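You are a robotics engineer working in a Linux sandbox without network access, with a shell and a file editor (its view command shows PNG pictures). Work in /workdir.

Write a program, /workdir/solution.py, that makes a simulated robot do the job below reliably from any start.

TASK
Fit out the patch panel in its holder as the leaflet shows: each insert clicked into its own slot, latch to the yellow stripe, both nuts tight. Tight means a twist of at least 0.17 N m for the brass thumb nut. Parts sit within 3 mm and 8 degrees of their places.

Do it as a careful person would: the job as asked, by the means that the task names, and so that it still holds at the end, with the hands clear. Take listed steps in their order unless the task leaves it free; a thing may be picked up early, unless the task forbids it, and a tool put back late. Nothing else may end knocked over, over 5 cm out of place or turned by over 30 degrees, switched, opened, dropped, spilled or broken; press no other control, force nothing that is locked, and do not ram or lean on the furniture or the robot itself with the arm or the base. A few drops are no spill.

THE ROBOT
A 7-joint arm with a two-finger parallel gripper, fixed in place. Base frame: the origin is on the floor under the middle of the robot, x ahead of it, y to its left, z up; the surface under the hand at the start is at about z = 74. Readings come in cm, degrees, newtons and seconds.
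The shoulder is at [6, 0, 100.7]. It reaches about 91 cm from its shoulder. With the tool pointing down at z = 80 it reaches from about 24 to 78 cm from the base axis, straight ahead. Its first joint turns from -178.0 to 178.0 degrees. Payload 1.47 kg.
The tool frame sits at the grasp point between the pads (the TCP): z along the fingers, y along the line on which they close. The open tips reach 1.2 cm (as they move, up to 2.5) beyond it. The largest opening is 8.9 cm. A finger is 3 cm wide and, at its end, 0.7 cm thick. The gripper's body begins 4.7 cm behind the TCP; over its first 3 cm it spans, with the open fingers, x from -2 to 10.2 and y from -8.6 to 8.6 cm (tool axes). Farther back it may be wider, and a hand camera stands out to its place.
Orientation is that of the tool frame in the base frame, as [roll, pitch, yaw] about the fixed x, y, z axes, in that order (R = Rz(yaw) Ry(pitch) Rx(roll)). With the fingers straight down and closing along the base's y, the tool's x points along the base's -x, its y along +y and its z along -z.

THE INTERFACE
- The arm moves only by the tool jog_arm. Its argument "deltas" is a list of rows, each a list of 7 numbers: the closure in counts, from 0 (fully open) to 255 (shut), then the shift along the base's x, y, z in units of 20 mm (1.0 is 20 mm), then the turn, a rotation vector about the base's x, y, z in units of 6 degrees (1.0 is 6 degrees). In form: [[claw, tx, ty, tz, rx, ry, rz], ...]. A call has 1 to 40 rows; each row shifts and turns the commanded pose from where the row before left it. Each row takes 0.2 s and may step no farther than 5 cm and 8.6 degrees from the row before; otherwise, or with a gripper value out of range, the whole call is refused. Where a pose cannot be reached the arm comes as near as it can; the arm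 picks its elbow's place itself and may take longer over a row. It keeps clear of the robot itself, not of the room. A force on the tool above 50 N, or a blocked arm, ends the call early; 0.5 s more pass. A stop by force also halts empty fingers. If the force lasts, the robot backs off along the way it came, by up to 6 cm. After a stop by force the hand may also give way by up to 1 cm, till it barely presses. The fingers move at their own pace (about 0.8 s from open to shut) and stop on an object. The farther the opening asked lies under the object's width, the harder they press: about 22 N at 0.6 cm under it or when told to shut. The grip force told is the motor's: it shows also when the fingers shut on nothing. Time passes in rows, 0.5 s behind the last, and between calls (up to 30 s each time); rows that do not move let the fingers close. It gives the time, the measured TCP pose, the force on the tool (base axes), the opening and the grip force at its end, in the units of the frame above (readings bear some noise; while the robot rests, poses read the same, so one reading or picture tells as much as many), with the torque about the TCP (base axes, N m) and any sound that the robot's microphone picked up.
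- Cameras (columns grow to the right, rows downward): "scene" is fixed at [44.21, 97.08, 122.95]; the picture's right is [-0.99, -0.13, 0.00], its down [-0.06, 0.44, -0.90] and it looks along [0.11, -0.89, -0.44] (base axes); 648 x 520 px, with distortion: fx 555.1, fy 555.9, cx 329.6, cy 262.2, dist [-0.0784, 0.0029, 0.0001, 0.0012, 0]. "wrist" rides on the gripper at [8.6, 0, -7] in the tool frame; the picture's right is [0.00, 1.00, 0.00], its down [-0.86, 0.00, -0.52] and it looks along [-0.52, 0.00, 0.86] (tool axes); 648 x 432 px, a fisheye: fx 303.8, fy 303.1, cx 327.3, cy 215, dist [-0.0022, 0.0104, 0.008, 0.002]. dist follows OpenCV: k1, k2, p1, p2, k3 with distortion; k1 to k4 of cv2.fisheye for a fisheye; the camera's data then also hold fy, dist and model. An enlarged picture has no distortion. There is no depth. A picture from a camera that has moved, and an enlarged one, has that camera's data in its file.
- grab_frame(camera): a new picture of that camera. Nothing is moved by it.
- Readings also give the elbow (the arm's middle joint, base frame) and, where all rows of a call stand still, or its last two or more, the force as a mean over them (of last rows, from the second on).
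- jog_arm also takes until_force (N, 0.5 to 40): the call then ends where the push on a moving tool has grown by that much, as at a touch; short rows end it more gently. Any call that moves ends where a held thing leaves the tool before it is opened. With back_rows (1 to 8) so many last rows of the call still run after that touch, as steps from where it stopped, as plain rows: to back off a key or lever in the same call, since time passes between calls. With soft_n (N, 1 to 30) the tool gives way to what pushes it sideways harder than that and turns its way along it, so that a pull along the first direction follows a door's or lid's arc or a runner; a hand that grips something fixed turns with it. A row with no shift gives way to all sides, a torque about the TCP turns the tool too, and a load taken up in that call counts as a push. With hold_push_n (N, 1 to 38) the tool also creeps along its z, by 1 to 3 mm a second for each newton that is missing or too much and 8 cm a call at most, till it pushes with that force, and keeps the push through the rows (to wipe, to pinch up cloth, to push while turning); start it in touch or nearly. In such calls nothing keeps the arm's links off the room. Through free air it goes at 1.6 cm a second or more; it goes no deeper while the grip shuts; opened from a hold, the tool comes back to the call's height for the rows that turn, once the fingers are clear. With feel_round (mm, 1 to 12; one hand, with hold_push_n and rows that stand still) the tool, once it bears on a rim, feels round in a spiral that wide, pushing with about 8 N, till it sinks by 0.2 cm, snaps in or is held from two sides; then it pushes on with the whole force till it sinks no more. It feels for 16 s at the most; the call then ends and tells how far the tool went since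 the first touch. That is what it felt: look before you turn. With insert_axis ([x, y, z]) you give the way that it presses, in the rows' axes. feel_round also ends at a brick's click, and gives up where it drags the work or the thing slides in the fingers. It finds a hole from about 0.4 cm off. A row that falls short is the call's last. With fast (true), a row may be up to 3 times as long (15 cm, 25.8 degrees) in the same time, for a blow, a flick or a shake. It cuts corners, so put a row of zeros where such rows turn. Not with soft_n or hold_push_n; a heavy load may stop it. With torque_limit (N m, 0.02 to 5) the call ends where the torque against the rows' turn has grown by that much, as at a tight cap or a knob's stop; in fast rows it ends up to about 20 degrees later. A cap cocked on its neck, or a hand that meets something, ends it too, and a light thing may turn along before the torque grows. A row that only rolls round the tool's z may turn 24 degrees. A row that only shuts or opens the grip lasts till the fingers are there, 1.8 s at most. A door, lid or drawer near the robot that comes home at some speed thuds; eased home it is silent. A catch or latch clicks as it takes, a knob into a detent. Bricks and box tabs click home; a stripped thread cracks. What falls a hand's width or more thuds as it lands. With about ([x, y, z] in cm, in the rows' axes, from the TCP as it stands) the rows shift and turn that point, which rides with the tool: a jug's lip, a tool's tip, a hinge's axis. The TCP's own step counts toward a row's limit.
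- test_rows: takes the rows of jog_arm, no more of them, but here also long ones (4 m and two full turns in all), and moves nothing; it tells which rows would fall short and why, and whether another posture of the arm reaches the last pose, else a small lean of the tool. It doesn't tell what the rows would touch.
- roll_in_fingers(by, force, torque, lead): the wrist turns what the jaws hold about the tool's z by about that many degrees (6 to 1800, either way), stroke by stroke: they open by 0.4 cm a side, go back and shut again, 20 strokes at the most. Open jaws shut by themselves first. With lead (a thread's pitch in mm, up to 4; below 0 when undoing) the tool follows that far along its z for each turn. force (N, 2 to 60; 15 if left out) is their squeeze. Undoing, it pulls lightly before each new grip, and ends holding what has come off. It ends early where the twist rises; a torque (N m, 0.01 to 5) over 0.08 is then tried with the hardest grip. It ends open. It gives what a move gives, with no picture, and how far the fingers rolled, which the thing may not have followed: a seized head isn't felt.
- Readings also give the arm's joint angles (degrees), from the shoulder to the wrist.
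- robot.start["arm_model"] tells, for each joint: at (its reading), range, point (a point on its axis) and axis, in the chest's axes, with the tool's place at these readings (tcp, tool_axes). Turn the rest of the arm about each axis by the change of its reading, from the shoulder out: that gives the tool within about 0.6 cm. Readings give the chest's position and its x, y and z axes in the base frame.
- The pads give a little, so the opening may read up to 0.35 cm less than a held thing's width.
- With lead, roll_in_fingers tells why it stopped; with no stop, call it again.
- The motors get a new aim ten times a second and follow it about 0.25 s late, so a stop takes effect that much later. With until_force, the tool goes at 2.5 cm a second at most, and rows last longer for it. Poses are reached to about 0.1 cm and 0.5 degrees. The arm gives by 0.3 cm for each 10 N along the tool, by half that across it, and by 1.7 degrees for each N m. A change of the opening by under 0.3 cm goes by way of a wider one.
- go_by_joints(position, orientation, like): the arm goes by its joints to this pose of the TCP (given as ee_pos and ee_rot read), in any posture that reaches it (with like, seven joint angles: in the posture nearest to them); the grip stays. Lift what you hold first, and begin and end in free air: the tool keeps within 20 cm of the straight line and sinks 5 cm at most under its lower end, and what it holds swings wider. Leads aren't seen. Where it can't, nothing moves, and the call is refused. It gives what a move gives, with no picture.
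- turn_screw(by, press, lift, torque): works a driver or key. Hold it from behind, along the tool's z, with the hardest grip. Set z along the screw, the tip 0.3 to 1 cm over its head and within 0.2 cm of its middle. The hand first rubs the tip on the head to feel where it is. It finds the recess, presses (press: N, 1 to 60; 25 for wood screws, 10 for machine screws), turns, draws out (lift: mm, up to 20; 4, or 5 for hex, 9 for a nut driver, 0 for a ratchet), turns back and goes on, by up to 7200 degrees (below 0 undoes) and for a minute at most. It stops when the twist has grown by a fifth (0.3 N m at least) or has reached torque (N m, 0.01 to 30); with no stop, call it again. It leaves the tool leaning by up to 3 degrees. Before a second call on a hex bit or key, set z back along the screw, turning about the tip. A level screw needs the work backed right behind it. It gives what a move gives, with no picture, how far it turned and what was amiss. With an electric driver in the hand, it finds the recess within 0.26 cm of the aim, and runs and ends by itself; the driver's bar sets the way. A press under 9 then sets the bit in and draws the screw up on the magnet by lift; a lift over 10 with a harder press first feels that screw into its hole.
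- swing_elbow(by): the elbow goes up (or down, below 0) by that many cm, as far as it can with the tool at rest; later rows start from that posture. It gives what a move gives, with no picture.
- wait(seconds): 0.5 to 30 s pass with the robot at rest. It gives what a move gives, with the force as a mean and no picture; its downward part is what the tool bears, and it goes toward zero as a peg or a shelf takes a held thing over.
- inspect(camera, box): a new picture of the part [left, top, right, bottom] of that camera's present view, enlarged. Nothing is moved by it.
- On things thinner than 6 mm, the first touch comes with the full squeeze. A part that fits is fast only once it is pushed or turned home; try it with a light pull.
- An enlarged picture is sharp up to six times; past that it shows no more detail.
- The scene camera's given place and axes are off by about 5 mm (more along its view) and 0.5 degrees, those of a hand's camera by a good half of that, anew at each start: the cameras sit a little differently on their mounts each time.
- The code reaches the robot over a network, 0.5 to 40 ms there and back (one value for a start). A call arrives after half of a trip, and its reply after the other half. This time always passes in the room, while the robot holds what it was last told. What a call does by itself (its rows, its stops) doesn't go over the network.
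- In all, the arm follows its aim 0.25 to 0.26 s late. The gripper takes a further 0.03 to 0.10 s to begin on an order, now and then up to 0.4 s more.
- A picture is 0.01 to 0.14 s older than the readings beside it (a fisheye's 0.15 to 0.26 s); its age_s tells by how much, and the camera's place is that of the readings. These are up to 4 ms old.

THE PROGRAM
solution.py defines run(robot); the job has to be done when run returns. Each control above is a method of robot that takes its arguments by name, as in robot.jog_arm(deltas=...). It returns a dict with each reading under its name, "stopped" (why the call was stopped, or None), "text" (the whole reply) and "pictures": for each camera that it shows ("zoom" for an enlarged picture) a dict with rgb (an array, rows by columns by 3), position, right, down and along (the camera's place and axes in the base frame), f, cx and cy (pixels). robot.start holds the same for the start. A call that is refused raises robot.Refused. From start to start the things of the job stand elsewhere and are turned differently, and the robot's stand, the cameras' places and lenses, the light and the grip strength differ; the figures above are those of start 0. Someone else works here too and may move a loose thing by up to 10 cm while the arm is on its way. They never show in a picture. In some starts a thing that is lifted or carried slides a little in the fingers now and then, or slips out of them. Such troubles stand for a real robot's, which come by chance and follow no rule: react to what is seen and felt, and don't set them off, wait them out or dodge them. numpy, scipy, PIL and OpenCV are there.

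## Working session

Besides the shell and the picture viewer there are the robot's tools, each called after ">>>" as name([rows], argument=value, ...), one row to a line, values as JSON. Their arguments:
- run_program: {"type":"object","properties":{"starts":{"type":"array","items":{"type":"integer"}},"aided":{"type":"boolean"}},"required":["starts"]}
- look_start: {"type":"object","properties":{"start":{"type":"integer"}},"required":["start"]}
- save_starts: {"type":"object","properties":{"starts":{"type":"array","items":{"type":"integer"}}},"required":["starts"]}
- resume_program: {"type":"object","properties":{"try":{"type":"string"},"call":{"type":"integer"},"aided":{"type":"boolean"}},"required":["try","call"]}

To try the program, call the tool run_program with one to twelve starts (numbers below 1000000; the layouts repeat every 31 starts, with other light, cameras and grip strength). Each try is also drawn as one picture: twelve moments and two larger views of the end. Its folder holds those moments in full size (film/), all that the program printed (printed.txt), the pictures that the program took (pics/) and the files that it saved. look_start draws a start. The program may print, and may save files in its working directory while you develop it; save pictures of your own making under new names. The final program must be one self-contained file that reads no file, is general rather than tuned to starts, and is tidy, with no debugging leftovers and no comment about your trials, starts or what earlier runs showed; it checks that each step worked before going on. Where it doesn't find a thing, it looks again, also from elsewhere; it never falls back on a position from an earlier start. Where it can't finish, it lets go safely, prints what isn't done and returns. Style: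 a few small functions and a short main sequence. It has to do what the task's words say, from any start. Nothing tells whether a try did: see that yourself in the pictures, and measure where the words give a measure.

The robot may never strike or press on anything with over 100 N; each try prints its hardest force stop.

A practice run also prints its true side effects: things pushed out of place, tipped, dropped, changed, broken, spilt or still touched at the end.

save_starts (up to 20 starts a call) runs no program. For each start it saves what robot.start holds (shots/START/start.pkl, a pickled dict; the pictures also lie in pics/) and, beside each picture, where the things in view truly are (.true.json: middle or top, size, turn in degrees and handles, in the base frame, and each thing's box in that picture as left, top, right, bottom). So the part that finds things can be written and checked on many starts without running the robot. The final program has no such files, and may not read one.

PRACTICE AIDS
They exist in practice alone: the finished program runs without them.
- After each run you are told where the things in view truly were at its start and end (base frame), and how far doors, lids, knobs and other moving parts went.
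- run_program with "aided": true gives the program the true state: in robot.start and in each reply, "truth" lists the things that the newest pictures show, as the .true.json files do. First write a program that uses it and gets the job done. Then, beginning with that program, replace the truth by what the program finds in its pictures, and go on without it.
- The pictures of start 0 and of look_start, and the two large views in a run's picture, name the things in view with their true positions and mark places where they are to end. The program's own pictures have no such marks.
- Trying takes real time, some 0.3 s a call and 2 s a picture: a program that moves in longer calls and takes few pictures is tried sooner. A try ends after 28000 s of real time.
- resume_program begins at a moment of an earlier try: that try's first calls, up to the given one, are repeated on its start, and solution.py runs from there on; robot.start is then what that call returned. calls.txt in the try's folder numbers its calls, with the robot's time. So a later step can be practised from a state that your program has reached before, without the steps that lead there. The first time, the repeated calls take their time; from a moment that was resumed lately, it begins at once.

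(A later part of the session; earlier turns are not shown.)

```bash
cd /workdir && cat src/d_panel.py src/e_arm.py src/f_cell.py
```

```text
# ---------------------------------------------------------------- the panel

def spot_panel(view, around, radius):
    """The pose that best fits a dark plate with a yellow stripe, and how well it fits."""
    step = 0.25
    grid = np.arange(-radius, radius, step)
    flat, shown = view.flatten(pose(around), grid, grid)
    flat = flat / np.median(flat[shown], axis=0) * shown[..., None] + ~shown[..., None]
    yellow = np.float32(np.clip(yellowness(flat), 0, 0.4))
    images = [cv2.morphologyEx(yellow, cv2.MORPH_TOPHAT, np.ones((7, 7))),
              np.float32(np.clip(flat[..., 2], 0.3, 1.0))]
    x, y = np.meshgrid(*[np.arange(-60, 61) * step] * 2)
    best = (-1.0, None)
    for yaw in np.arange(-180, 180, 3.0):
        u, v, _ = np.moveaxis(place(pose(yaw=-yaw), np.stack([x, y, 0 * x], axis=-1)), -1, 0)
        near = (abs(u) < 14) & (abs(v) < 4.5)
        stripe = (abs(u) < STRIPE_END) & (abs(v - 1.7) < 0.3)
        plate = (abs(u) < 12.7) & (abs(v) < 2.2)
        score = 1.0
        for image, mark in zip(images, (stripe, ~plate)):
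            mark = np.float32((mark - mark[near].mean()) * near)
            score = score * np.maximum(cv2.filter2D(image, -1, mark / mark[mark > 0].sum()), 0)
        row, column = np.unravel_index(score.argmax(), score.shape)
        if score.max() > best[0]:
            best = (score.max(), pose(np.add(around, (grid[column], grid[row], 0)), yaw))
    return best[1], best[0]


def blob_middle(values, xs, ys):
    """Centroid and area of the bright blob nearest to a patch's middle, if it stands free."""
    low, high = np.percentile(values, 25), np.percentile(values, 99.5)
    labels, count = ndimage.label(values > (low + high) / 2)
    if high < 1.5 * low + 10 or not count:
        return None
    x, y = np.meshgrid(xs, ys)
    distance = np.hypot(x - xs.mean(), y - ys.mean())
    blob = labels == labels.flat[np.where(labels, distance, 99).argmin()]
    if blob[[0, -1]].any() or blob[:, [0, -1]].any():
        return None
    return x[blob].mean(), y[blob].mean(), blob.sum() * (xs[1] - xs[0]) * (ys[1] - ys[0])


def digit_marks(view, panel, reach):
    marks = []
    offsets = np.arange(-0.5 - reach, 0.5 + reach, 0.015)
    for slot, (dx, y, area) in zip(SLOT_X, DIGITS):
        flat, shown = view.flatten(panel, slot + dx + offsets, y + offsets)
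        found = blob_middle(flat.min(axis=-1) * shown, slot + dx + offsets, y + offsets)
        if found and shown.mean() > 0.95 and 0.7 < found[2] / area < 1.5:
            marks += [((slot + dx, y), found[:2], axis) for axis in (0, 1)]
    return marks


def stripe_marks(view, panel, reach):
    marks = []
    middle, width = (STRIPE_NEAR + STRIPE_FAR) / 2, STRIPE_FAR - STRIPE_NEAR
    ys = middle + np.arange(-0.35 - reach, 0.35 + reach, 0.01)
    for x in np.arange(-9.0, 9.1, 1.5):
        flat, shown = view.flatten(panel, x + np.linspace(-0.3, 0.3, 9), ys)
        profile = yellowness(flat).mean(axis=1)
        yellow = ys[profile > (profile.min() + profile.max()) / 2]
        if shown.all() and np.ptp(profile) > 20 and abs(np.ptp(yellow) - width) < 0.07:
            marks.append(((x, middle), (x, yellow.mean()), 1))
    return marks


def panel_marks(view, panel, reach):
    """The print as seen: (point on the panel, pixel, the panel's axis that it tells)."""
    marks = digit_marks(view, panel, reach) + stripe_marks(view, panel, reach)
    return [((*point, 0), view.project(place(panel, (*seen, 0))), axis)
            for point, seen, axis in marks]


def mark_errors(view, panel, marks):
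    if not marks:
        return np.zeros(0)
    points, pixels, axes = map(np.array, zip(*marks))
    errors = place(inverse(panel), view.ground(pixels, panel[2, 3])) - points
    return errors[np.arange(len(axes)), axes]


def calibrate(views, panel):
    """The camera's mount error and the panel's pose that make all views agree."""
    def apply(x):
        for view in views:
            view.camera = view.stated @ nudge(x)
        return panel @ pose(x[6:9], x[9])

    def errors(x):
        moved = apply(x)
        found = [mark_errors(view, moved, m) / 0.015 for view, m in zip(views, marks)]
        return np.concatenate(found + [x[:6] / 0.5, x[8:9] / 0.5])

    x = np.zeros(10)
    for reach in (0.7, 0.3, 0.1):
        moved = apply(x)
        marks = [panel_marks(view, moved, reach) for view in views]
        x = least_squares(errors, x, loss="soft_l1").x
    good = sum(len(m) >= 12 for m in marks)
    if good < 4 or np.median(abs(errors(x))) > 1.5:
        raise Trouble("the views of the panel do not agree")
    return nudge(x), apply(x)


def follow_panel(view, panel):
    """The panel's pose in this view; it has a little play in its holder."""
    def errors(x):
        return np.r_[mark_errors(view, panel @ pose((*x[:2], 0), x[2]), marks) / 0.015, x / 0.1]

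    marks = panel_marks(view, panel, 0.15)
    x = least_squares(errors, np.zeros(3), loss="soft_l1").x
    return panel @ pose((*x[:2], 0), x[2])


# ---------------------------------------------------------------- the arm

def hand_down(at, yaw):
    return pose(at, yaw, roll=180)


def lean_and_yaw(T):
    """Splits the tool's orientation into a lean (rotation vector) and a yaw."""
    axis = np.cross([0, 0, -1], T[:3, 2])
    lean = unit(axis) * np.degrees(np.arctan2(np.linalg.norm(axis), -T[2, 2]))
    return lean, heading((nudge([0, 0, 0, *-lean]) @ T)[:3, 0])


def wrist_of(T):
    """For this tool pose: the arm's stretch, and about where the last joint stands."""
    wrist = place(T, (0, 0, -TOOL_LENGTH))
    inward = place(inverse(T), SHOULDER) * (1, 1, 0)
    stretch = np.linalg.norm(wrist + T[:3, :3] @ unit(inward) * WRIST_OFFSET - SHOULDER)
    return stretch, wrapped(180 - heading(inward))


def in_reach(T):
    stretch, twist = wrist_of(T)
    return 22 < stretch < ARM_LENGTH and abs(twist) < 160


def leaning(towards, lean):
    """The turn that leans a downward tool's tip towards that heading."""
    return pose(yaw=towards) @ pose(pitch=-lean) @ pose(yaw=-towards)


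def within_reach(T, pivot=(0, 0, TIP)):
    """T, leant outward about a point of the tool by as little as the arm's length needs."""
    point = place(T, pivot)
    for lean in np.arange(0, 30, 0.25):
        leant = pose(point) @ leaning(heading(point - SHOULDER), lean) @ pose(-point) @ T
        if wrist_of(leant)[0] < ARM_LENGTH + 0.3:
            break
    return leant


def claw_for(opening):
    return float(np.clip(np.interp(opening, (0, 0.75, 5.4, 8.85), (255, 230, 100, 0)), 0, 255))


class Arm:
    """Moves the tool to absolute poses and keeps the latest readings."""

    def __init__(self, robot):
        self.robot = robot
        self.claw = 0
        self.heard = ""
        self.mount = np.eye(4)
        self.read(robot.start)
        self.aim = self.tool
        self.lens = View(robot.start["pictures"]["wrist"])
        self.to_camera = inverse(self.tool) @ self.lens.stated

    def read(self, reply):
        self.reply = reply
        roll, pitch, yaw = reply["ee_rot"]
        self.tool = pose(reply["ee_pos"], yaw, pitch, roll)
        self.width = reply["width"]
        self.force = np.array(reply.get("mean force", reply["ft_force"]))
        self.twist = reply["joint angles"][6]
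        self.heard += str(reply.get("heard", ""))

    def follow(self, path, rest=0, **options):
        """Sends the tool through these poses; tells why it stopped short, if it did."""
        rows = []
        for T in list(path) + [path[-1] if len(path) else self.aim] * rest:
            turn = turn_of(T @ inverse(self.aim))
            rows.append([self.claw, *(T[:3, 3] - self.aim[:3, 3]) / 2, *turn / 6])
            self.aim = T
        for first in range(0, len(rows), 40):
            self.read(self.robot.jog_arm(deltas=np.array(rows[first:first + 40]).tolist(),
                                         **options))
            if self.reply["stopped"]:
                self.aim = self.tool
                return self.reply["stopped"]
        return None

    def line(self, start, goal, twist, step):
        """Poses along a straight line that turn the last joint within its range."""
        (lean0, yaw0), (lean1, yaw1) = lean_and_yaw(start), lean_and_yaw(goal)
        swing = wrapped(heading(goal[:3, 3] - SHOULDER) - heading(start[:3, 3] - SHOULDER))
        about = twist - wrist_of(goal)[1] + swing
        turn = about + wrapped(yaw1 - yaw0 - about)
        shift = goal[:3, 3] - start[:3, 3]
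        angle = np.linalg.norm(lean1 - lean0) + abs(turn)
        count = int(max(np.linalg.norm(shift) / step, angle / 8.3)) + 1
        return [pose(start[:3, 3] + s * shift) @ nudge([0, 0, 0, *(lean0 + s * (lean1 - lean0))])
                @ hand_down((0, 0, 0), yaw0 + s * turn) for s in np.arange(1, count + 1) / count]

    def path(self, goals, step=4.0):
        poses, start, twist = [], self.aim, self.twist
        for goal in goals:
            if not np.allclose(start, goal, atol=1e-4):
                poses += self.line(start, goal, twist, step)
                start, twist = goal, wrist_of(goal)[1]
        return poses

    def move(self, *goals, rest=0):
        """Goes through the goals in free air."""
        stopped = self.follow(self.path(goals), rest)
        if stopped or np.linalg.norm(self.tool[:3, 3] - self.aim[:3, 3]) > 1.0:
            self.aim = self.tool
            raise Trouble(f"the arm did not arrive ({stopped or 'out of reach'})")

    def shift(self, goal, step=1.0, **options):
        """Moves by what the measured pose lacks to the goal, which makes up for the joints' lag."""
        target = goal @ inverse(self.tool) @ self.aim
        return self.follow(self.line(self.aim, target, self.twist, step), rest=1, **options)

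    def settle(self, goal, force=6):
        """Goes exactly to a pose nearby; tells whether it got there without a touch."""
        for _ in range(4):
            if self.shift(goal, until_force=force):
                return False
            if apart(goal, self.tool) < 0.035 and abs(goal[2, 3] - self.tool[2, 3]) < 0.07:
                break
        return True

    def grip(self, opening):
        self.claw = claw_for(opening)
        self.follow([], rest=1)

    def raise_elbow(self, goal):
        """Goes to a pose in free air, ending with the elbow up."""
        like = [heading(goal[:3, 3] - SHOULDER), 0, 0, 105, 0, 75, wrist_of(goal)[1]]
        angles = Rotation.from_matrix(goal[:3, :3]).as_euler("xyz", degrees=True)
        self.read(self.robot.go_by_joints(position=goal[:3, 3].tolist(),
                                          orientation=angles.tolist(), like=like))
        self.aim = goal

    def overview(self):
        return View(self.robot.grab_frame(camera="wrist")["pictures"]["wrist"], self.mount)

    def zoom(self, point, span):
        """An enlarged picture that spans so many cm around the point."""
        camera = self.tool @ self.to_camera @ self.mount
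        half = self.lens.data["f"] * np.arctan(span / 2 / np.linalg.norm(point - camera[:3, 3]))
        size = np.array(self.lens.rgb.shape[1::-1])
        half = int(np.clip(half, 54, size.min() / 2))
        corner = np.clip(self.lens.project(point, camera) - half, 0, size - 2 * half).astype(int)
        reply = self.robot.inspect(camera="wrist", box=[*corner.tolist(),
                                                        *(corner + 2 * half).tolist()])
        view = View(reply["pictures"]["zoom"], self.mount)
        view.tool, view.opening = self.tool, round(self.width, 1)
        return view


# ---------------------------------------------------------------- what is on the table

GRID = np.arange(-60, 60, 0.5)
NEAR_TILES = ((-21, 0), (-21, -20), (0, -20), (0, 0), (21, 0), (21, -20))
FAR_TILES = ((-27, 14), (27, 12), (40, -10), (20, -36), (-10, -36), (-36, -12))


class Cell:
    """The panel, the parts and the free room, as last seen."""

    def __init__(self, arm, panel):
        self.arm, self.panel = arm, panel
        self.loose, self.fitted = [], []
        self.held = None
        self.table_tint = None
        u, v = np.meshgrid(GRID, GRID)
        self.bare = np.zeros(u.shape, bool)
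        self.in_front = (v < 7) | (v < 11.5) & (abs(u) < 28)
        self.map_room()

    @property
    def table(self):
        return self.panel[2, 3] - PANEL_HEIGHT

    def map_room(self):
        """For each place, how deep it lies in room that was not seen to be empty."""
        free = cv2.morphologyEx(np.uint8(self.bare | self.in_front), cv2.MORPH_CLOSE, np.ones((5, 5)))
        free = cv2.morphologyEx(free, cv2.MORPH_OPEN, np.ones((5, 5)))
        inside, outside = (cv2.distanceTransform(side, cv2.DIST_L2, 5) for side in (1 - free, free))
        self.depths = (inside - outside) / 2

    def crowding(self, T, opening):
        """How far the hand may reach into the leaflet, which leans back, or other things."""
        u, v, z = place(inverse(self.panel) @ T, hand_shape(opening).dots[::3]).T
        height = z + PANEL_HEIGHT
        depths = sample(self.depths, (np.c_[u, v - 0.45 * height] - GRID[0]) * 2)
        return np.max(depths[height < 28] + 1.0, initial=0)

    def obstacles(self, but=None):
        parts = [part for part in self.loose + self.fitted if part is not but]
        return np.concatenate([place(self.panel, PANEL.dots)]
                              + [place(part.pose, part.shape.dots) for part in parts])

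    def viewpoint(self, point, distance, turn=30.0, lean=0.0, slant=25.0):
        """The free tool pose nearest to the wished one from which the camera sees the point.

        turn is counted from the camera lying on the robot's side; slant from the tool's axis.
        """
        outward, opening = heading(point - SHOULDER), round(self.arm.width, 1)
        changes = product((0, 20, -20, 45, -45, 90, -90), (0, 5, 10, 20, 30, 40, -15, -30),
                          (0, 7, 14, -10, -20), (0, 3, 8))
        for change in sorted(changes, key=lambda change: np.abs(change) @ (0.3, 1, 0.7, 2)):
            yaw, tilt, angle, length = np.add((outward + 180 + turn, lean, slant, distance), change)
            T = leaning(outward, tilt) @ hand_down((0, 0, 0), yaw)
            T[:3, 3] = point - place(T, CAMERA + place(pose(pitch=-min(angle, 38)), (0, 0, length)))
            lowest = place(T, hand_shape(opening).hull)[:, 2].min() - self.panel[2, 3]
            if in_reach(T) and lowest > STUD_HEIGHT + 1.2 and not self.crowding(T, opening):
                return T
        raise Trouble("no place to look from")

    def route(self, goal, height):
        """Waypoints up to that height over the table, across in front of the leaflet, and down."""
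        hull = hand_shape(round(self.arm.width, 1)).hull
        hull = np.r_[hull, self.held.hull] if self.held else hull
        ends = []
        for T in (self.arm.aim, goal):
            T = raised(T, max(self.table + height - place(T, hull)[:, 2].min(), 0))
            behind = max(place(inverse(self.panel), T[:3, 3])[1] - 1, 0)
            ends.append([within_reach(T), within_reach(pose(-behind * self.panel[:3, 1]) @ T)])
        return ends[0] + ends[1][::-1] + [goal]

    def travel(self, goal):
        """Goes to a pose in free air, no higher than the things on the way need."""
        route = self.route(goal, 5.6)
        tall = self.obstacles()
        tall = tall[tall[:, 2] > self.table + 4.7]
        hand, held = hand_shape(round(self.arm.width, 1)), self.held
        for T in self.arm.path(route[:-1], step=1.5):
            if gap(hand, T, tall) < 1.0 or held and gap(held.shape, T @ held.pose, tall) < 1.0:
                route = self.route(goal, PANEL_HEIGHT + STUD_HEIGHT + 1.6)
                break
        self.arm.move(*route, rest=4)

    def picture(self, point, span, distance=38, **wishes):
        self.travel(self.viewpoint(point, distance, **wishes))
        return self.arm.zoom(point, span)

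    def hidden(self, view):
        """The pixels that the fingers, the panel and the parts on either cover."""
        things = [place(view.tool, corners(b)) for b in hand_shape(view.opening).boxes[3:]]
        things += [place(self.panel, corners(b)) for b in PANEL.boxes]
        things += [part.hull for part in self.fitted]
        things += [place(view.tool, self.held.hull)] if self.held else []
        return np.any([silhouette(view, points, 3) for points in things], axis=0)

    def update(self, view):
        """Takes over what a picture shows of the loose parts and the bare table."""
        finder, hidden = Finder(view, self.table, self.table_tint), self.hidden(view)
        expected = [part for part in self.loose if finder.could_see(part, hidden)]
        found = finder.parts(hidden, expected)
        self.loose = found + [old for old in self.loose if old not in expected
                              and all(np.linalg.norm(old.middle - new.middle) > 1.3 for new in found)]
        bare = finder.bare & ~hidden
        for part in found:
            bare |= silhouette(view, part.hull, 0.2 * finder.scale)
        pixels = view.project(place(self.panel, np.stack(
            np.broadcast_arrays(*np.meshgrid(GRID, GRID), -PANEL_HEIGHT), axis=-1)))
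        self.bare |= view.shows(pixels) & (sample(np.float32(bare), pixels) > 0.5)
        self.map_room()
        return found

    def tile(self, u, v, turn=-30):
        return self.picture(place(self.panel, (u, v, -PANEL_HEIGHT)), 33, turn=turn, slant=20)

    def survey(self):
        views = [self.tile(u, v) for u, v in NEAR_TILES]
        self.table_tint = np.median([tint(view.rgb[::8, ::8]) for view in views], axis=(0, 1, 2))
        for view in views:
            self.update(view)

    def find(self, name):
        """The loose parts of that name; if none is known, the table is searched again."""
        here = place(inverse(self.panel), self.arm.tool[:3, 3])[:2]
        tiles = sorted(NEAR_TILES + FAR_TILES, key=lambda tile: np.linalg.norm(tile - here))
        looks = [(*here, -30), (*here, 90)] + [(*tile, turn) for turn in (30, -110) for tile in tiles]
        while not any(part.name == name for part in self.loose):
            if not looks:
                raise Trouble(f"no {name} is to be seen")
            with suppress(Trouble):
                self.update(self.tile(*looks.pop(0)))
        return [part for part in self.loose if part.name == name]


def spot_from_above(arm):
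    """Looks round from high posts until the panel's digits are seen."""
    def face(bearing):
        at = SHOULDER + place(pose(yaw=bearing), (46, 0, 4))
        arm.raise_elbow(pose(at) @ leaning(bearing, 15) @ hand_down((0, 0, 0), bearing + 210))
        arm.follow([], rest=4)

    def spot(view):
        ahead = SHOULDER + 55 * unit((arm.tool[:3, 3] - SHOULDER) * (1, 1, 0))
        return spot_panel(view, (*ahead[:2], TABLE_ABOUT + PANEL_HEIGHT), 55)[0][:3, 3]

    start = heading(arm.tool[:3, 3] - SHOULDER)
    guess = spot(arm.lens)
    for turn in (0, 35, -35, 70, -70, 105, -105, None):
        face(heading(guess - SHOULDER))
        for _ in range(2):
            view = arm.zoom(guess, 42)
            panel, _ = spot_panel(view, guess, 22)
            guess = panel[:3, 3]
            if len(digit_marks(view, panel, 0.7)) >= 10:
                return panel
        if turn is not None:
            face(start + turn)
            guess = spot(arm.overview())
    raise Trouble("the panel is not to be seen")


def locate_panel(arm):
    """Finds the panel and calibrates the hand camera on views of it from all sides."""
    cell, views = Cell(arm, spot_from_above(arm)), []
    for u, span, distance, turn, lean, slant in (
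            (0, 30, 34, 30, 0, 25), (-5, 14, 19, 40, 0, 30), (-5, 14, 22, 100, 25, 25),
            (0, 24, 24, 180, 25, 30), (5, 14, 22, -100, 25, 25), (5, 14, 19, -80, 0, 30),
            (0, 24, 30, -30, 0, 20)):
        point = place(cell.panel, (u, 0, 0))
        views.append(cell.picture(point, span, distance, turn=turn, lean=lean, slant=slant))
    arm.mount, cell.panel = calibrate(views, cell.panel)
    return cell
```

```bash
cd /workdir && cat src/g_pick.py src/h_fit.py src/z_main.py src/y_debug.py; cat tmp/common.py tmp/v.py tmp/f3.py tmp/f1.py tmp/p1.py
```

```text
# ---------------------------------------------------------------- picking up and setting down

# For fitting a part: the fingertips' height on it, and the span of its y between the pads.
GRIPS = {"jack": (1.4, -1.05, 1.22), "blank": (1.35, -0.6, 0.6), "spacer": (2.0, -0.7, 0.7),
         "nut": (0.22, -1.2, 1.2), "bar": (0.22, -0.7, 0.7)}
ROUND = ("spacer", "nut")
SPARE = 0.9


@dataclass
class Grasp:
    """A tool pose, the width that it closes on, and what speaks against it."""
    pose: np.ndarray
    width: float
    cost: float = 0.0
    fits: bool = False

    @property
    def opening(self):
        return round(self.width + SPARE, 1)


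def fitting_grasps(part):
    """The upright grasps with which a part can go straight to its seat."""
    height, low, high = GRIPS[part.kind]
    if part.kind == "bar":
        ways = [(8.8, 180), (13.8, 0)]
    else:
        ways = [(0, yaw) for yaw in range(0, 360, 15 if part.kind in ROUND else 180)]
    return [Grasp(part.pose @ hand_down((x, (low + high) / 2, height + TIP), yaw), high - low, fits=True)
            for x, yaw in ways]


def moving_grasps(part):
    """Grasps that only serve to take a part elsewhere: leaning, askew or high up if need be."""
    grasps, hull = [], part.hull
    tall = np.ptp(hull[:, 2])
    yaws, shifts = ((0, 180), (0, -4, 4)) if part.kind == "bar" else (range(0, 360, 15), (0,))
    for yaw, shift in product(yaws, shifts):
        frame = pose(part.middle - (0, 0, tall / 2), heading(part.pose[:3, 0]) + yaw)
        across = place(inverse(frame), hull)[:, 1]
        askew = 0 if part.kind in ROUND else abs((yaw + 45) % 90 - 45)
        for lean, height in product(range(-21, 66, 7), (0.3, 1.2, 1.9, 2.4)):
            sin = np.sin(np.radians(lean))
            at = (shift, (across.min() + across.max()) / 2, height + 1.5 * abs(sin) * (1 - abs(sin)))
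            if height < tall - 0.55:
                T = frame @ pose(at, pitch=-lean) @ hand_down((1.5 * sin, 0, TIP), 0)
                grasps.append(Grasp(T, np.ptp(across), 8 + abs(lean) / 20 + askew / 4 + height))
    return grasps


def hover_for(cell, grasp):
    lowest = place(grasp.pose, hand_shape(grasp.opening).hull)[:, 2].min()
    return raised(grasp.pose, cell.table + 4.3 - lowest)


def grasp_cost(cell, grasp, obstacles):
    """Small where the hand has room all round, infinite where it cannot go."""
    T, hand = grasp.pose, hand_shape(grasp.opening)
    if not (in_reach(T) and in_reach(hover_for(cell, grasp))):
        return np.inf
    room = gap(hand, T, obstacles)
    if room < 0.2 or place(T, hand.hull[:24])[:, 2].min() < cell.table + 2:
        return np.inf
    twist = wrist_of(T)[1]
    return (grasp.cost + 20 * cell.crowding(T, grasp.opening) + 4 * max(1.2 - room, 0)
            + max(abs(twist) - 130, 0) / 15 + abs(twist - wrist_of(cell.arm.tool)[1]) / 150)


def best_grasp(cell, grasps, obstacles):
    """The best of these grasps, with its whole cost."""
    best = Grasp(np.eye(4), 0, np.inf)
    for grasp in sorted(grasps, key=lambda grasp: grasp.cost):
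        if grasp.cost < best.cost:
            near = obstacles[np.linalg.norm(obstacles - grasp.pose[:3, 3], axis=1) < 14]
            best = min(best, replace(grasp, cost=grasp_cost(cell, grasp, near)), key=lambda g: g.cost)
    return best


def plan(cell, part):
    return best_grasp(cell, fitting_grasps(part) + moving_grasps(part), cell.obstacles(but=part))


def look_closely(cell, part, grasp):
    """Hovers over a part and sees it anew; gives None if it is no longer there."""
    cell.arm.grip(grasp.opening)
    cell.travel(hover_for(cell, grasp))
    if part.kind == "bar":
        view = cell.arm.zoom(place(cell.arm.tool, (5, 0, 6)), 24)
    else:
        view = cell.arm.zoom(part.middle, 10)
    return min((new for new in cell.update(view) if new.name == part.name),
               key=lambda new: np.linalg.norm(new.middle - part.middle), default=None)


def close_on(cell, part, grasp):
    """Goes down round a part, shuts the fingers and checks what they hold."""
    arm = cell.arm
    arm.shift(hover_for(cell, grasp))
    if not arm.settle(grasp.pose, force=5):
        raise Trouble(f"the fingers touched something beside the {part.name}")
    arm.grip(0)
    cell.loose.remove(part)
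    if not (-0.4 if grasp.fits else 1 - grasp.width) < arm.width - grasp.width < 0.15:
        arm.grip(grasp.opening)
        raise Trouble(f"the fingers did not close on the {part.name}")
    held = part.moved(inverse(grasp.pose))
    held.pose[:3, 3] += place(inverse(arm.tool), grasp.pose[:3, 3]) * (1, 0, 1)
    if part.kind in ROUND:
        held.pose[:3, 1] = (0, -1, 0)
        held.pose[:3, 0] = np.cross(held.pose[:3, 1], held.pose[:3, 2])
    cell.held = held


def let_go(cell, spare=SPARE):
    """Opens the fingers; gives the part where it was left."""
    part, cell.held = cell.held.moved(cell.arm.tool), None
    cell.arm.aim = cell.arm.tool
    cell.arm.grip(cell.arm.width + spare)
    return part


def set_down(cell):
    """Stands the held part on a free spot in front of the panel."""
    arm, held, obstacles = cell.arm, cell.held, cell.obstacles()
    options = []
    for u, v, yaw in product(range(-24, 25, 3), range(-24, -5, 3), range(0, 360, 90)):
        T = cell.panel @ pose((u, v, -PANEL_HEIGHT), yaw)
        room = gap(held.shape, T, obstacles)
        if room > 2.2 and 35 < apart(T, pose(SHOULDER)) < 67:
            cost = apart(T, arm.tool) / 10 + max(4 - room, 0) + yaw % 180 / 45
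            options.append(Grasp(T @ inverse(held.pose), arm.width, cost))
    grasp = best_grasp(cell, options, obstacles)
    if grasp.cost == np.inf:
        raise Trouble(f"there is no room to set down the {held.name}")
    lift = cell.table + 4.3 - place(grasp.pose, held.hull)[:, 2].min()
    cell.travel(within_reach(raised(grasp.pose, lift)))
    if arm.shift(raised(grasp.pose, 0.8), until_force=5) and arm.tool[2, 3] > grasp.pose[2, 3] + 1.5:
        raise Trouble(f"something is in the way of the {held.name}")
    arm.shift(raised(grasp.pose, -0.4), step=0.15, until_force=3)
    cell.loose.append(let_go(cell))
    arm.move(within_reach(raised(arm.tool, 4)))


def fetch(cell, name):
    """Takes up a part of that name; one that is hard to get at is first moved."""
    arm, looked_round = cell.arm, False
    for _ in range(10):
        part, grasp = min(((part, plan(cell, part)) for part in cell.find(name)),
                          key=lambda option: option[1].cost - 10 * option[0].match)
        if grasp.cost > 14 and not looked_round:
            cell.update(cell.tile(*place(inverse(cell.panel), part.middle)[:2] + (0, 4)))
            looked_round = True
            continue
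        if grasp.cost == np.inf:
            raise Trouble(f"the {name} cannot be reached")
        seen = look_closely(cell, part, grasp)
        cell.loose = [other for other in cell.loose if other is not part]
        if not seen:
            continue
        grasp = plan(cell, seen)
        change = inverse(hover_for(cell, grasp)) @ arm.tool
        if np.linalg.norm(change[:3, 3]) < 1.5 and np.linalg.norm(turn_of(change)) < 25:
            close_on(cell, seen, grasp)
            if grasp.fits:
                return
            set_down(cell)
    raise Trouble(f"the {name} could not be taken up")


# ---------------------------------------------------------------- fitting the parts

# How far above its seat a part is held for the last look, and where it first meets the panel.
LOOK_HEIGHT = {"jack": 3.9, "blank": 3.9, "spacer": 6.6, "bar": 3.0, "nut": 2.0}
ENTRY_HEIGHT = {"jack": 0.9, "blank": 0.9, "spacer": 5.8, "bar": 2.2, "nut": 1.2}
TIGHT = 0.19


def seats_for(kind, x, z):
    """The poses on the panel at which a part sits right."""
    if kind == "bar":
        return [pose((x, 0, z)), pose((-x, 0, z), 180)]
    return [pose((x, 0, z), yaw) for yaw in ((0, 180) if kind in ROUND else (0,))]


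def tool_for(cell, seat, height=0.0):
    """The tool pose that puts the held part so high over its seat."""
    held = cell.held
    return within_reach(raised(cell.panel @ seat, height) @ inverse(held.pose), held.pose[:3, 3])


def see_held(cell):
    """Sees how the part lies in the fingers; it can only slide along the pads."""
    def slid(T, x):
        pad = pose((0, 0, TIP - 0.5))
        return tool @ pad @ pose((x[0], x[3] / 4, x[1]), pitch=10 * x[2]) @ inverse(tool @ pad) @ T

    arm, held, tool = cell.arm, cell.held, cell.arm.tool
    if held.kind == "bar":
        view = arm.zoom(place(tool, (6, 0, TIP)), 16)
    else:
        view = arm.zoom(place(tool, held.middle), 6)
    cell.last_view = view


def bring_over(cell, seat):
    """Holds the part right over its seat, going by a picture of both."""
    arm, kind = cell.arm, cell.held.kind
    cell.travel(tool_for(cell, seat, LOOK_HEIGHT[kind]))
    see_held(cell)
    middle = place(cell.panel, (0.7 * place(inverse(cell.panel), arm.tool[:3, 3])[0], 0, 0))
    cell.panel = follow_panel(arm.zoom(middle, 20), cell.panel)
    arm.settle(tool_for(cell, seat, LOOK_HEIGHT[kind]))
    return arm.settle(tool_for(cell, seat, ENTRY_HEIGHT[kind] + 0.35), force=4)


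def lacking(cell, seat):
    """How far the held part is still above its seat."""
    return place(inverse(cell.panel @ seat) @ cell.arm.tool, cell.held.pose[:3, 3])[2]


def press(cell, seat, height, force, step=0.2):
    """Lowers the held part to that height over its seat, or until it pushes with that force."""
    arm = cell.arm
    goal = raised(arm.aim, height - lacking(cell, seat))
    return arm.follow(arm.line(arm.aim, goal, arm.twist, step), rest=1, until_force=force)


def feel_for(cell):
    """Feels round for the slot or the stud that the part has missed."""
    cell.arm.follow([], rest=3, hold_push_n=8, feel_round=3, insert_axis=[0, 0, -1])
    cell.arm.aim = cell.arm.tool


def click_in(cell, seat):
    arm = cell.arm
    arm.heard = ""
    press(cell, seat, -0.7, 12)
    if "snap" not in arm.heard and lacking(cell, seat) < 1.3:
        feel_for(cell)
        if "snap" not in arm.heard and lacking(cell, seat) < 0.5:
            press(cell, seat, -0.9, 12)
    return "snap" in arm.heard


def slip_on(cell, seat):
    """Lowers a spacer, the bar or a nut over the studs as far as it goes."""
    kind = cell.held.kind
    enough = 0.8 if kind in ROUND else 0.4
    if press(cell, seat, ENTRY_HEIGHT[kind] - 0.6, 4) and lacking(cell, seat) > enough:
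        feel_for(cell)
    if lacking(cell, seat) > ENTRY_HEIGHT[kind] - 0.3:
        return False
    press(cell, seat, 0.9, 6, step=0.5)
    press(cell, seat, -0.5, 4)
    return lacking(cell, seat) < enough


def spin(cell, degrees, sink=0.0, step=23.0, **options):
    """Turns the tool clockwise about its own axis, sinking by so much."""
    arm, count = cell.arm, int(abs(degrees) / step) + 1
    path = [arm.aim @ pose((0, 0, sink * s), degrees * s) for s in np.arange(1, count + 1) / count]
    return arm.follow(path, **options)


def tighten(cell, seat):
    """Screws a nut down stroke by stroke; gives the greatest twist that it took."""
    arm, best, tries = cell.arm, 0.0, 0
    for _ in range(22):
        stroke = 125 - arm.twist
        sink = min(stroke / 3600, max(lacking(cell, seat) + 0.05, 0))
        if spin(cell, stroke, sink, rest=1, torque_limit=0.12) and lacking(cell, seat) < 0.25:
            for _ in range(12):
                spin(cell, 3, rest=3)
                best = max(best, arm.reply["ft_torque"][2])
                if best > TIGHT + 0.03:
                    return best
            tries += 1
            if best > TIGHT or tries == 3:
                return best
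        arm.aim = arm.tool
        arm.grip(3.3)
        spin(cell, -125 - arm.twist, rest=1)
        arm.settle(arm.aim)
        arm.grip(0)
    return best


def fit_part(cell, name, x, z):
    arm = cell.arm
    fetch(cell, name)
    kind = cell.held.kind
    seat = min(seats_for(kind, x, z), key=lambda seat: abs(
        wrist_of(tool_for(cell, seat))[1] - (-180 if kind == "nut" else arm.twist)))
    for _ in range(3):
        if bring_over(cell, seat) and (click_in if kind in ("jack", "blank") else slip_on)(cell, seat):
            break
    else:
        raise Trouble(f"the {name} did not go onto its seat")
    if kind == "nut" and tighten(cell, seat) < TIGHT:
        raise Trouble("the nut did not get tight")
    part = let_go(cell, 0.6)
    cell.fitted.append(replace(part, pose=cell.panel @ seat))
    arm.move(within_reach(raised(arm.tool, LOOK_HEIGHT[kind] - 1)))


# ---------------------------------------------------------------- the job

def recover(cell):
    """Gets the hand free after a step that failed."""
    arm = cell.arm
    arm.aim = arm.tool
    arm.grip(0 if cell.held else arm.width)
    if cell.held and arm.width < 0.6:
        cell.held = None
    with suppress(Trouble):
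        if cell.held:
            set_down(cell)


def persist(cell, step):
    for tries_left in range(3, -1, -1):
        try:
            return fit_part(cell, *step)
        except Trouble as trouble:
            print(f"{step[0]}: {trouble}")
            recover(cell)
            if not tries_left:
                raise


def run(robot):
    arm, steps = Arm(robot), list(STEPS)
    try:
        cell = locate_panel(arm)
        cell.survey()
        while steps:
            persist(cell, steps[0])
            steps.pop(0)
        cell.travel(cell.viewpoint(cell.panel[:3, 3], 34))
    except Trouble as trouble:
        print(f"Stopped: {trouble}. Not fitted: {', '.join(step[0] for step in steps)}.")

# ======== development only
import time as _time, pickle as _pickle
_LOG=[]; _G={'t0':_time.time(),'n':0,'truth':[], 'pics':[]}
def _note(*a):
    line='%4d %5.0f '%(_G['n'],_G.get('t',0))+' '.join(str(np.round(x,2).tolist()) if isinstance(x,(np.ndarray,float)) else str(x) for x in a)
    open('log.txt','a').write(line+'\n')
class _Robot:
    def __init__(s,r): s.r=r; s.start=r.start; s.Refused=r.Refused
    def __getattr__(s,k):
        f=getattr(s.r,k)
        def call(**kw):
            rep=f(**kw); _G['n']+=1; _G['t']=rep.get('time_s',_G.get('t',0))
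            if rep.get('truth') is not None: _G['truth']=rep['truth']
            opts={a:b for a,b in kw.items() if a not in('deltas','camera','like')}
            open('calls.log','a').write('%d %.1f %s rows=%d %s pos=%s rot=%s F=%s Tz=%s w=%s J7=%s %s %s\n'%(_G['n'],_G['t'],k,len(kw.get('deltas',[])),opts,rep.get('ee_pos'),rep.get('ee_rot'),rep.get('mean force',rep.get('ft_force')),rep.get('ft_torque'),rep.get('width'),(rep.get('joint angles') or [0]*7)[6],rep.get('heard',''),rep.get('stopped') or ''))
            if kw.get('feel_round') or rep.get('stopped'): open('calls.log','a').write('      '+rep['text'].replace('\n',' | ')[:330]+'\n')
            return rep
        return call
def _true(part):
    c=[t for t in _G['truth'] if 'centre' in t and (part.kind in t['name']) and (part.kind!='jack' or part.colour in t['name'])]
    if not c: return None
    mid=place(part.pose,(part.shape.hull.min(0)+part.shape.hull.max(0))/2)
    t=min(c,key=lambda t:np.linalg.norm(t['centre']-mid))
    return (mid-t['centre']).round(2).tolist(), round(float(wrapped(heading(part.pose[:3,0])-t.get('yaw',0))),1), 'tilt',t.get('tilt')
def _wrap(name,after=None,before=None,owner=None):
    g=globals(); f=getattr(owner,name) if owner else g[name]
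    def w(*a,**k):
        if before: before(*a,**k)
        r=f(*a,**k)
        if after: after(r,*a,**k)
        return r
    setattr(owner,name,w) if owner else g.__setitem__(name,w)
def _uv(cell,p): return place(inverse(cell.panel),p.middle)[:2].round(1).tolist()
def _keep(kind,cell,view,**more):
    d=dict(view.data); d['rgb']=np.uint8(d['rgb'])
    _G['k']=_G.get('k',0)+1
    _pickle.dump(dict(kind=kind,n=_G['n'],pic=d,tool=view.tool,opening=view.opening,mount=cell.arm.mount,panel=cell.panel,tint=cell.table_tint,truth=_G['truth'],
        held=cell.held and (cell.held.kind,cell.held.pose,cell.held.colour),fitted=[(p.kind,p.pose,p.colour) for p in cell.fitted],loose=[(p.kind,p.pose,p.colour) for p in cell.loose],**more),open('v%04d_%s.pkl'%(_G['n'],kind),'wb'))
_wrap('locate_panel',lambda c,arm:_note('panel',c.panel[:3,3],float(heading(c.panel[:3,0])),'mount',arm.mount[:3,3],turn_of(arm.mount)))
_wrap('update',lambda r,c,v:_note('  sees',[(p.name,_uv(c,p),round(float(p.match),2),round(float(p.sureness))) for p in r]),lambda c,v:_keep('look',c,v),owner=Cell)
_wrap('look_closely',lambda r,c,p,g:_note(' close look',p.name,'cost %.1f'%g.cost,'fits' if g.fits else 'moves',r and (r.middle-p.middle).round(2).tolist(),r and _true(r)))
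_wrap('close_on',lambda r,c,p,g:_note(' holds',p.name,c.arm.width,'of',float(g.width),c.held.pose[:3,3],'twist',c.arm.twist))
_wrap('set_down',lambda r,c:_note(' set down',_uv(c,c.loose[-1])))
_wrap('see_held',lambda r,c:(_keep('held',c,c.last_view),_note(' in hand',c.held.pose[:3,3],turn_of(pose(roll=180)@c.held.pose),_true(c.held.moved(c.arm.tool)))))
_wrap('follow_panel',lambda r,v,p:_note(' panel moved',(inverse(p)@r)[:3,3],float(heading((inverse(p)@r)[:3,0])),len(panel_marks(v,r,.15))))
_wrap('bring_over',lambda r,c,s:_note(' over',r,place(inverse(c.panel@s)@c.arm.tool,c.held.pose[:3,3])))
_wrap('press',lambda r,c,s,*a,**k:_note('  press',a,bool(r),place(inverse(c.panel@s)@c.arm.tool,c.held.pose[:3,3]),c.arm.force,c.arm.heard))
_wrap('feel_for',lambda r,c:_note('  FELT',c.arm.force,c.arm.heard))
_wrap('tighten',lambda r,c,s:_note(' tight',float(r),float(lacking(c,s))))
_wrap('fit_part',None,lambda c,*s:_note('STEP',s[0],float(s[1])))
_wrap('recover',None,lambda c:_note('RECOVER',c.held and c.held.name,c.arm.width))
_run=run
def run(robot):
    try: _run(_Robot(robot))
    finally: print('calls',_G['n'],'sim',_G.get('t'),'real',round(_time.time()-_G['t0']))
import sys,glob,pickle,json,time; sys.path.insert(0,'/workdir')
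exec(''.join(open(f).read() for f in sorted(glob.glob('/workdir/src/[a-w]_*.py'))))
TR=pickle.load(open('/workdir/tmp/truth.pkl','rb'))
def survey(s): return pickle.load(open(f'/workdir/data/survey_{s}.pkl','rb'))
STARTS=sorted(int(f.split('_')[-1][:-4]) for f in glob.glob('/workdir/data/survey_*.pkl'))
exec(open('/workdir/tmp/common.py').read())
def load(f):
    d=pickle.load(open(f,'rb')); v=View(d['pic'],d['mount']); v.tool,v.opening=d['tool'],d['opening']; d['view']=v; return d
def sheet(images,out,cols=4,size=400):
    images=[cv2.resize(np.uint8(np.clip(i,0,255)),(size,size),interpolation=cv2.INTER_AREA) for i in images]
    images+=[images[0]*0]*(-len(images)%cols)
    cv2.imwrite(out,np.vstack([np.hstack(images[i:i+cols]) for i in range(0,len(images),cols)])[...,::-1])
def true_parts(d):
    out=[]
    for t in d['truth']:
        k=[v for n,v in {'jack':'jack','blank':'blank','spacer':'spacer','nut':'nut','cable bar':'bar'}.items() if n in t['name']]
        if not k or 'centre' not in t: continue
        k=k[0]; T=pose((*t['centre'][:2],t['foot_top_z'][0]),t['yaw'])
        if k in('jack','blank'): T=T@pose((0,-.085,0))
        if k=='bar': T=T@pose((-11.3,0,0))
        p=Part(k,T,t['name'].split()[0] if k=='jack' else ''); p.tilt=t.get('tilt'); out.append(p)
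    return out
exec(open('tmp/v.py').read())
exec(open('tmp/f1.py').read().split("\n",1)[1].split("if __name__")[0])
class A: pass
def cell_of(d):
    c=Cell(None,d['panel']); c.fitted=[Part(*p) for p in d.get('fitted',[])]; c.held=d.get('held') and Part(*d['held']); return c
def feats(F,p,hidden):
    v=F.view; _,px,n=drawn(v,p.kind,p.pose); sh=v.shows(px); r=F.strength(sample(F.tensor,px[sh]),n[sh]); n=n[sh]
    M=lambda w:(n*w[:,None]).T@n
    import scipy.linalg as sl
    weak=sl.eigh(M(r),M(r*0+1),eigvals_only=True)[0]
    inside=silhouette(v,p.hull); ring=silhouette(v,p.hull,.7*F.scale)&~silhouette(v,p.hull,.2*F.scale)&~hidden
    return dict(match=p.match,weak=weak,ring=F.bare[ring].mean() if ring.any() else 0,inside=1-F.bare[inside].mean(),scale=F.scale)
def job(j):
    out=[]
    if j[0]=='survey':
        s=j[1]; d=survey(s); t0=np.median([tint(np.float32(p['rgb'][::8,::8])) for p in d['tiles']],axis=(0,1,2)); T=truth(s); items=[]
        for p in d['tiles']:
            v=View(p,d['mount']); v.tool=v.stated@inverse(pose())@np.eye(4); items.append((v,dict(panel=d['panel'],tint=t0),T,None))
    else:
        d=load(j[1]); items=[(d['view'],d,true_parts(d),1)]
        items[0][2].extend([Part('bar',p.pose@pose((22.6,0,0),180)) for p in items[0][2] if p.kind=='bar'])
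    for v,d,T,full in items:
        c=cell_of(d); F=Finder(v,c.table,d['tint'])
        hid=c.hidden(v) if full else np.any([silhouette(v,place(c.panel,corners(b)),3) for b in PANEL.boxes],axis=0)
        for p in F.parts(hid,[]):
            ok=any(apart(q.pose,p.pose)<.45 and q.name==p.name for q in T)
            ctr=v.project(p.hull if p.kind!='bar' else p.pose[None,:3,3]).mean(0).astype(int); h=int(2.6*F.scale)
            crop=cv2.getRectSubPix(np.uint8(v.rgb),(2*h,2*h),tuple(map(float,ctr)))
            out.append(dict(job=j,name=p.name,ok=ok,uv=place(inverse(c.panel),p.middle)[:2].round(),crop=cv2.resize(crop,(128,128),interpolation=cv2.INTER_AREA),**feats(F,p,hid)))
    return out
if __name__=='__main__':
    from multiprocessing import Pool
    cv2.setNumThreads(1)
    jobs=[('survey',s) for s in STARTS]+[('look',f) for f in sorted(glob.glob('data/r15/*look.pkl'))]
    R=sum(Pool(2).map(job,jobs,1),[]); pickle.dump(R,open('tmp/finds.pkl','wb'))
exec(open('tmp/common.py').read())
KN={'jack':'jack','blank':'blank','spacer':'spacer','nut':'nut','cable bar':'bar'}
def truth(s):
    out=[]
    for t in TR[s%31]:
        k=[v for n,v in KN.items() if n in t['name']]
        if not k: continue
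        k=k[0]; T=pose((*t['centre'][:2],74),t['yaw'])
        if k in('jack','blank'): T=T@pose((0,-.08,0))
        if k=='bar':
            out.append(Part(k,T@pose((11.3,0,0),180))); T=T@pose((-11.3,0,0))
        out.append(Part(k,T,t['name'].split()[0] if k=='jack' else ''))
    return out
if __name__=='__main__':
  for s in map(int,sys.argv[1:]):
    d=survey(s); table=d['panel'][2,3]-2.2
    for i,p in enumerate(d['tiles']):
        v=View(p,d['mount']); t0=time.time(); F=Finder(v,table); B=F.blobs(); t1=time.time()
        for q in truth(s):
            px=v.project(place(q.pose,(0,0,.6*(q.hull[:,2].max()-74))))
            if not v.shows(px,35): continue
            x,y=px.astype(int); w=B[y-25:y+26,x-25:x+26]; r,c=np.unravel_index(w.argmax(),w.shape); pk=np.array([x-25+c,y-25+r])
            t2=time.time(); out=[]
            for k in SHAPES:
                tot,T=F.search(k,pk); f=F.fit(k,T); ra=F.rate(k,f.pose)
                out.append('%s%s %.0f %.2f'%('*' if k==q.kind else '',k[:2],tot,f.match))
                if k==q.kind: e=(*(f.pose-q.pose)[:2,3],(heading(f.pose[:3,0])-heading(q.pose[:3,0])+90)%180-90 if k not in('nut','spacer') else 0)
            print(s,i,'%-12s'%q.name,'%.3f %.1f'%(w.max(),np.linalg.norm(pk-px)/F.unit),np.round(e,2),' | '.join(out),round(time.time()-t2,2))
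exec(open('tmp/f1.py').read().split("if __name__")[0])
class FakeArm:
    width=3.0
    tool=aim=hand_down((50,0,90),90)
def cell_for(s):
    import re
    l=open('tmp/panels.txt').read().splitlines()[s%31]; n=[float(x) for x in re.findall(r'-?\d+\.?\d*',l)]
    P=survey(s)['panel'] if s in STARTS else pose((n[3],n[4],76.2),n[5])
    c=Cell(FakeArm(),P)
    T=truth(s); bars=[p for p in T if p.kind=='bar']+[None]; c.loose=[p for p in T if p is not bars[0]]
    return c
if __name__=='__main__':
  for s in range(31):
    c=cell_for(s); out=[]; t0=time.time()
    if s in STARTS:
        d=survey(s); t0t=np.median([tint(np.float32(p['rgb'][::8,::8])) for p in d['tiles']],axis=(0,1,2))
        for p in d['tiles']:
            v=View(p,d['mount']); F=Finder(v,74,t0t); bare=F.bare.copy()
            for part in c.loose: 
                if v.shows(v.project(part.middle)): bare|=silhouette(v,part.hull,.2*F.scale)
            px=v.project(place(c.panel,np.stack(np.broadcast_arrays(*np.meshgrid(GRID,GRID),-2.2),axis=-1)))
            c.bare|=v.shows(px)&(sample(np.float32(bare),px)>.5)
        c.map_room()
    for p in c.loose:
        g=plan(c,p); cost,direct=g.cost,g.fits
        if cost>12: out.append('%s(%s r%.0f) %s%.0f L%.0f'%(p.name.split()[0],place(inverse(c.panel),p.middle)[:2].round().astype(int),apart(p.pose,pose(SHOULDER)),'D' if direct else '',cost,np.linalg.norm(lean_and_yaw(g.pose)[0])))
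    print(s,'*' if s in STARTS else '',round(time.time()-t0,1),'; '.join(out))
```

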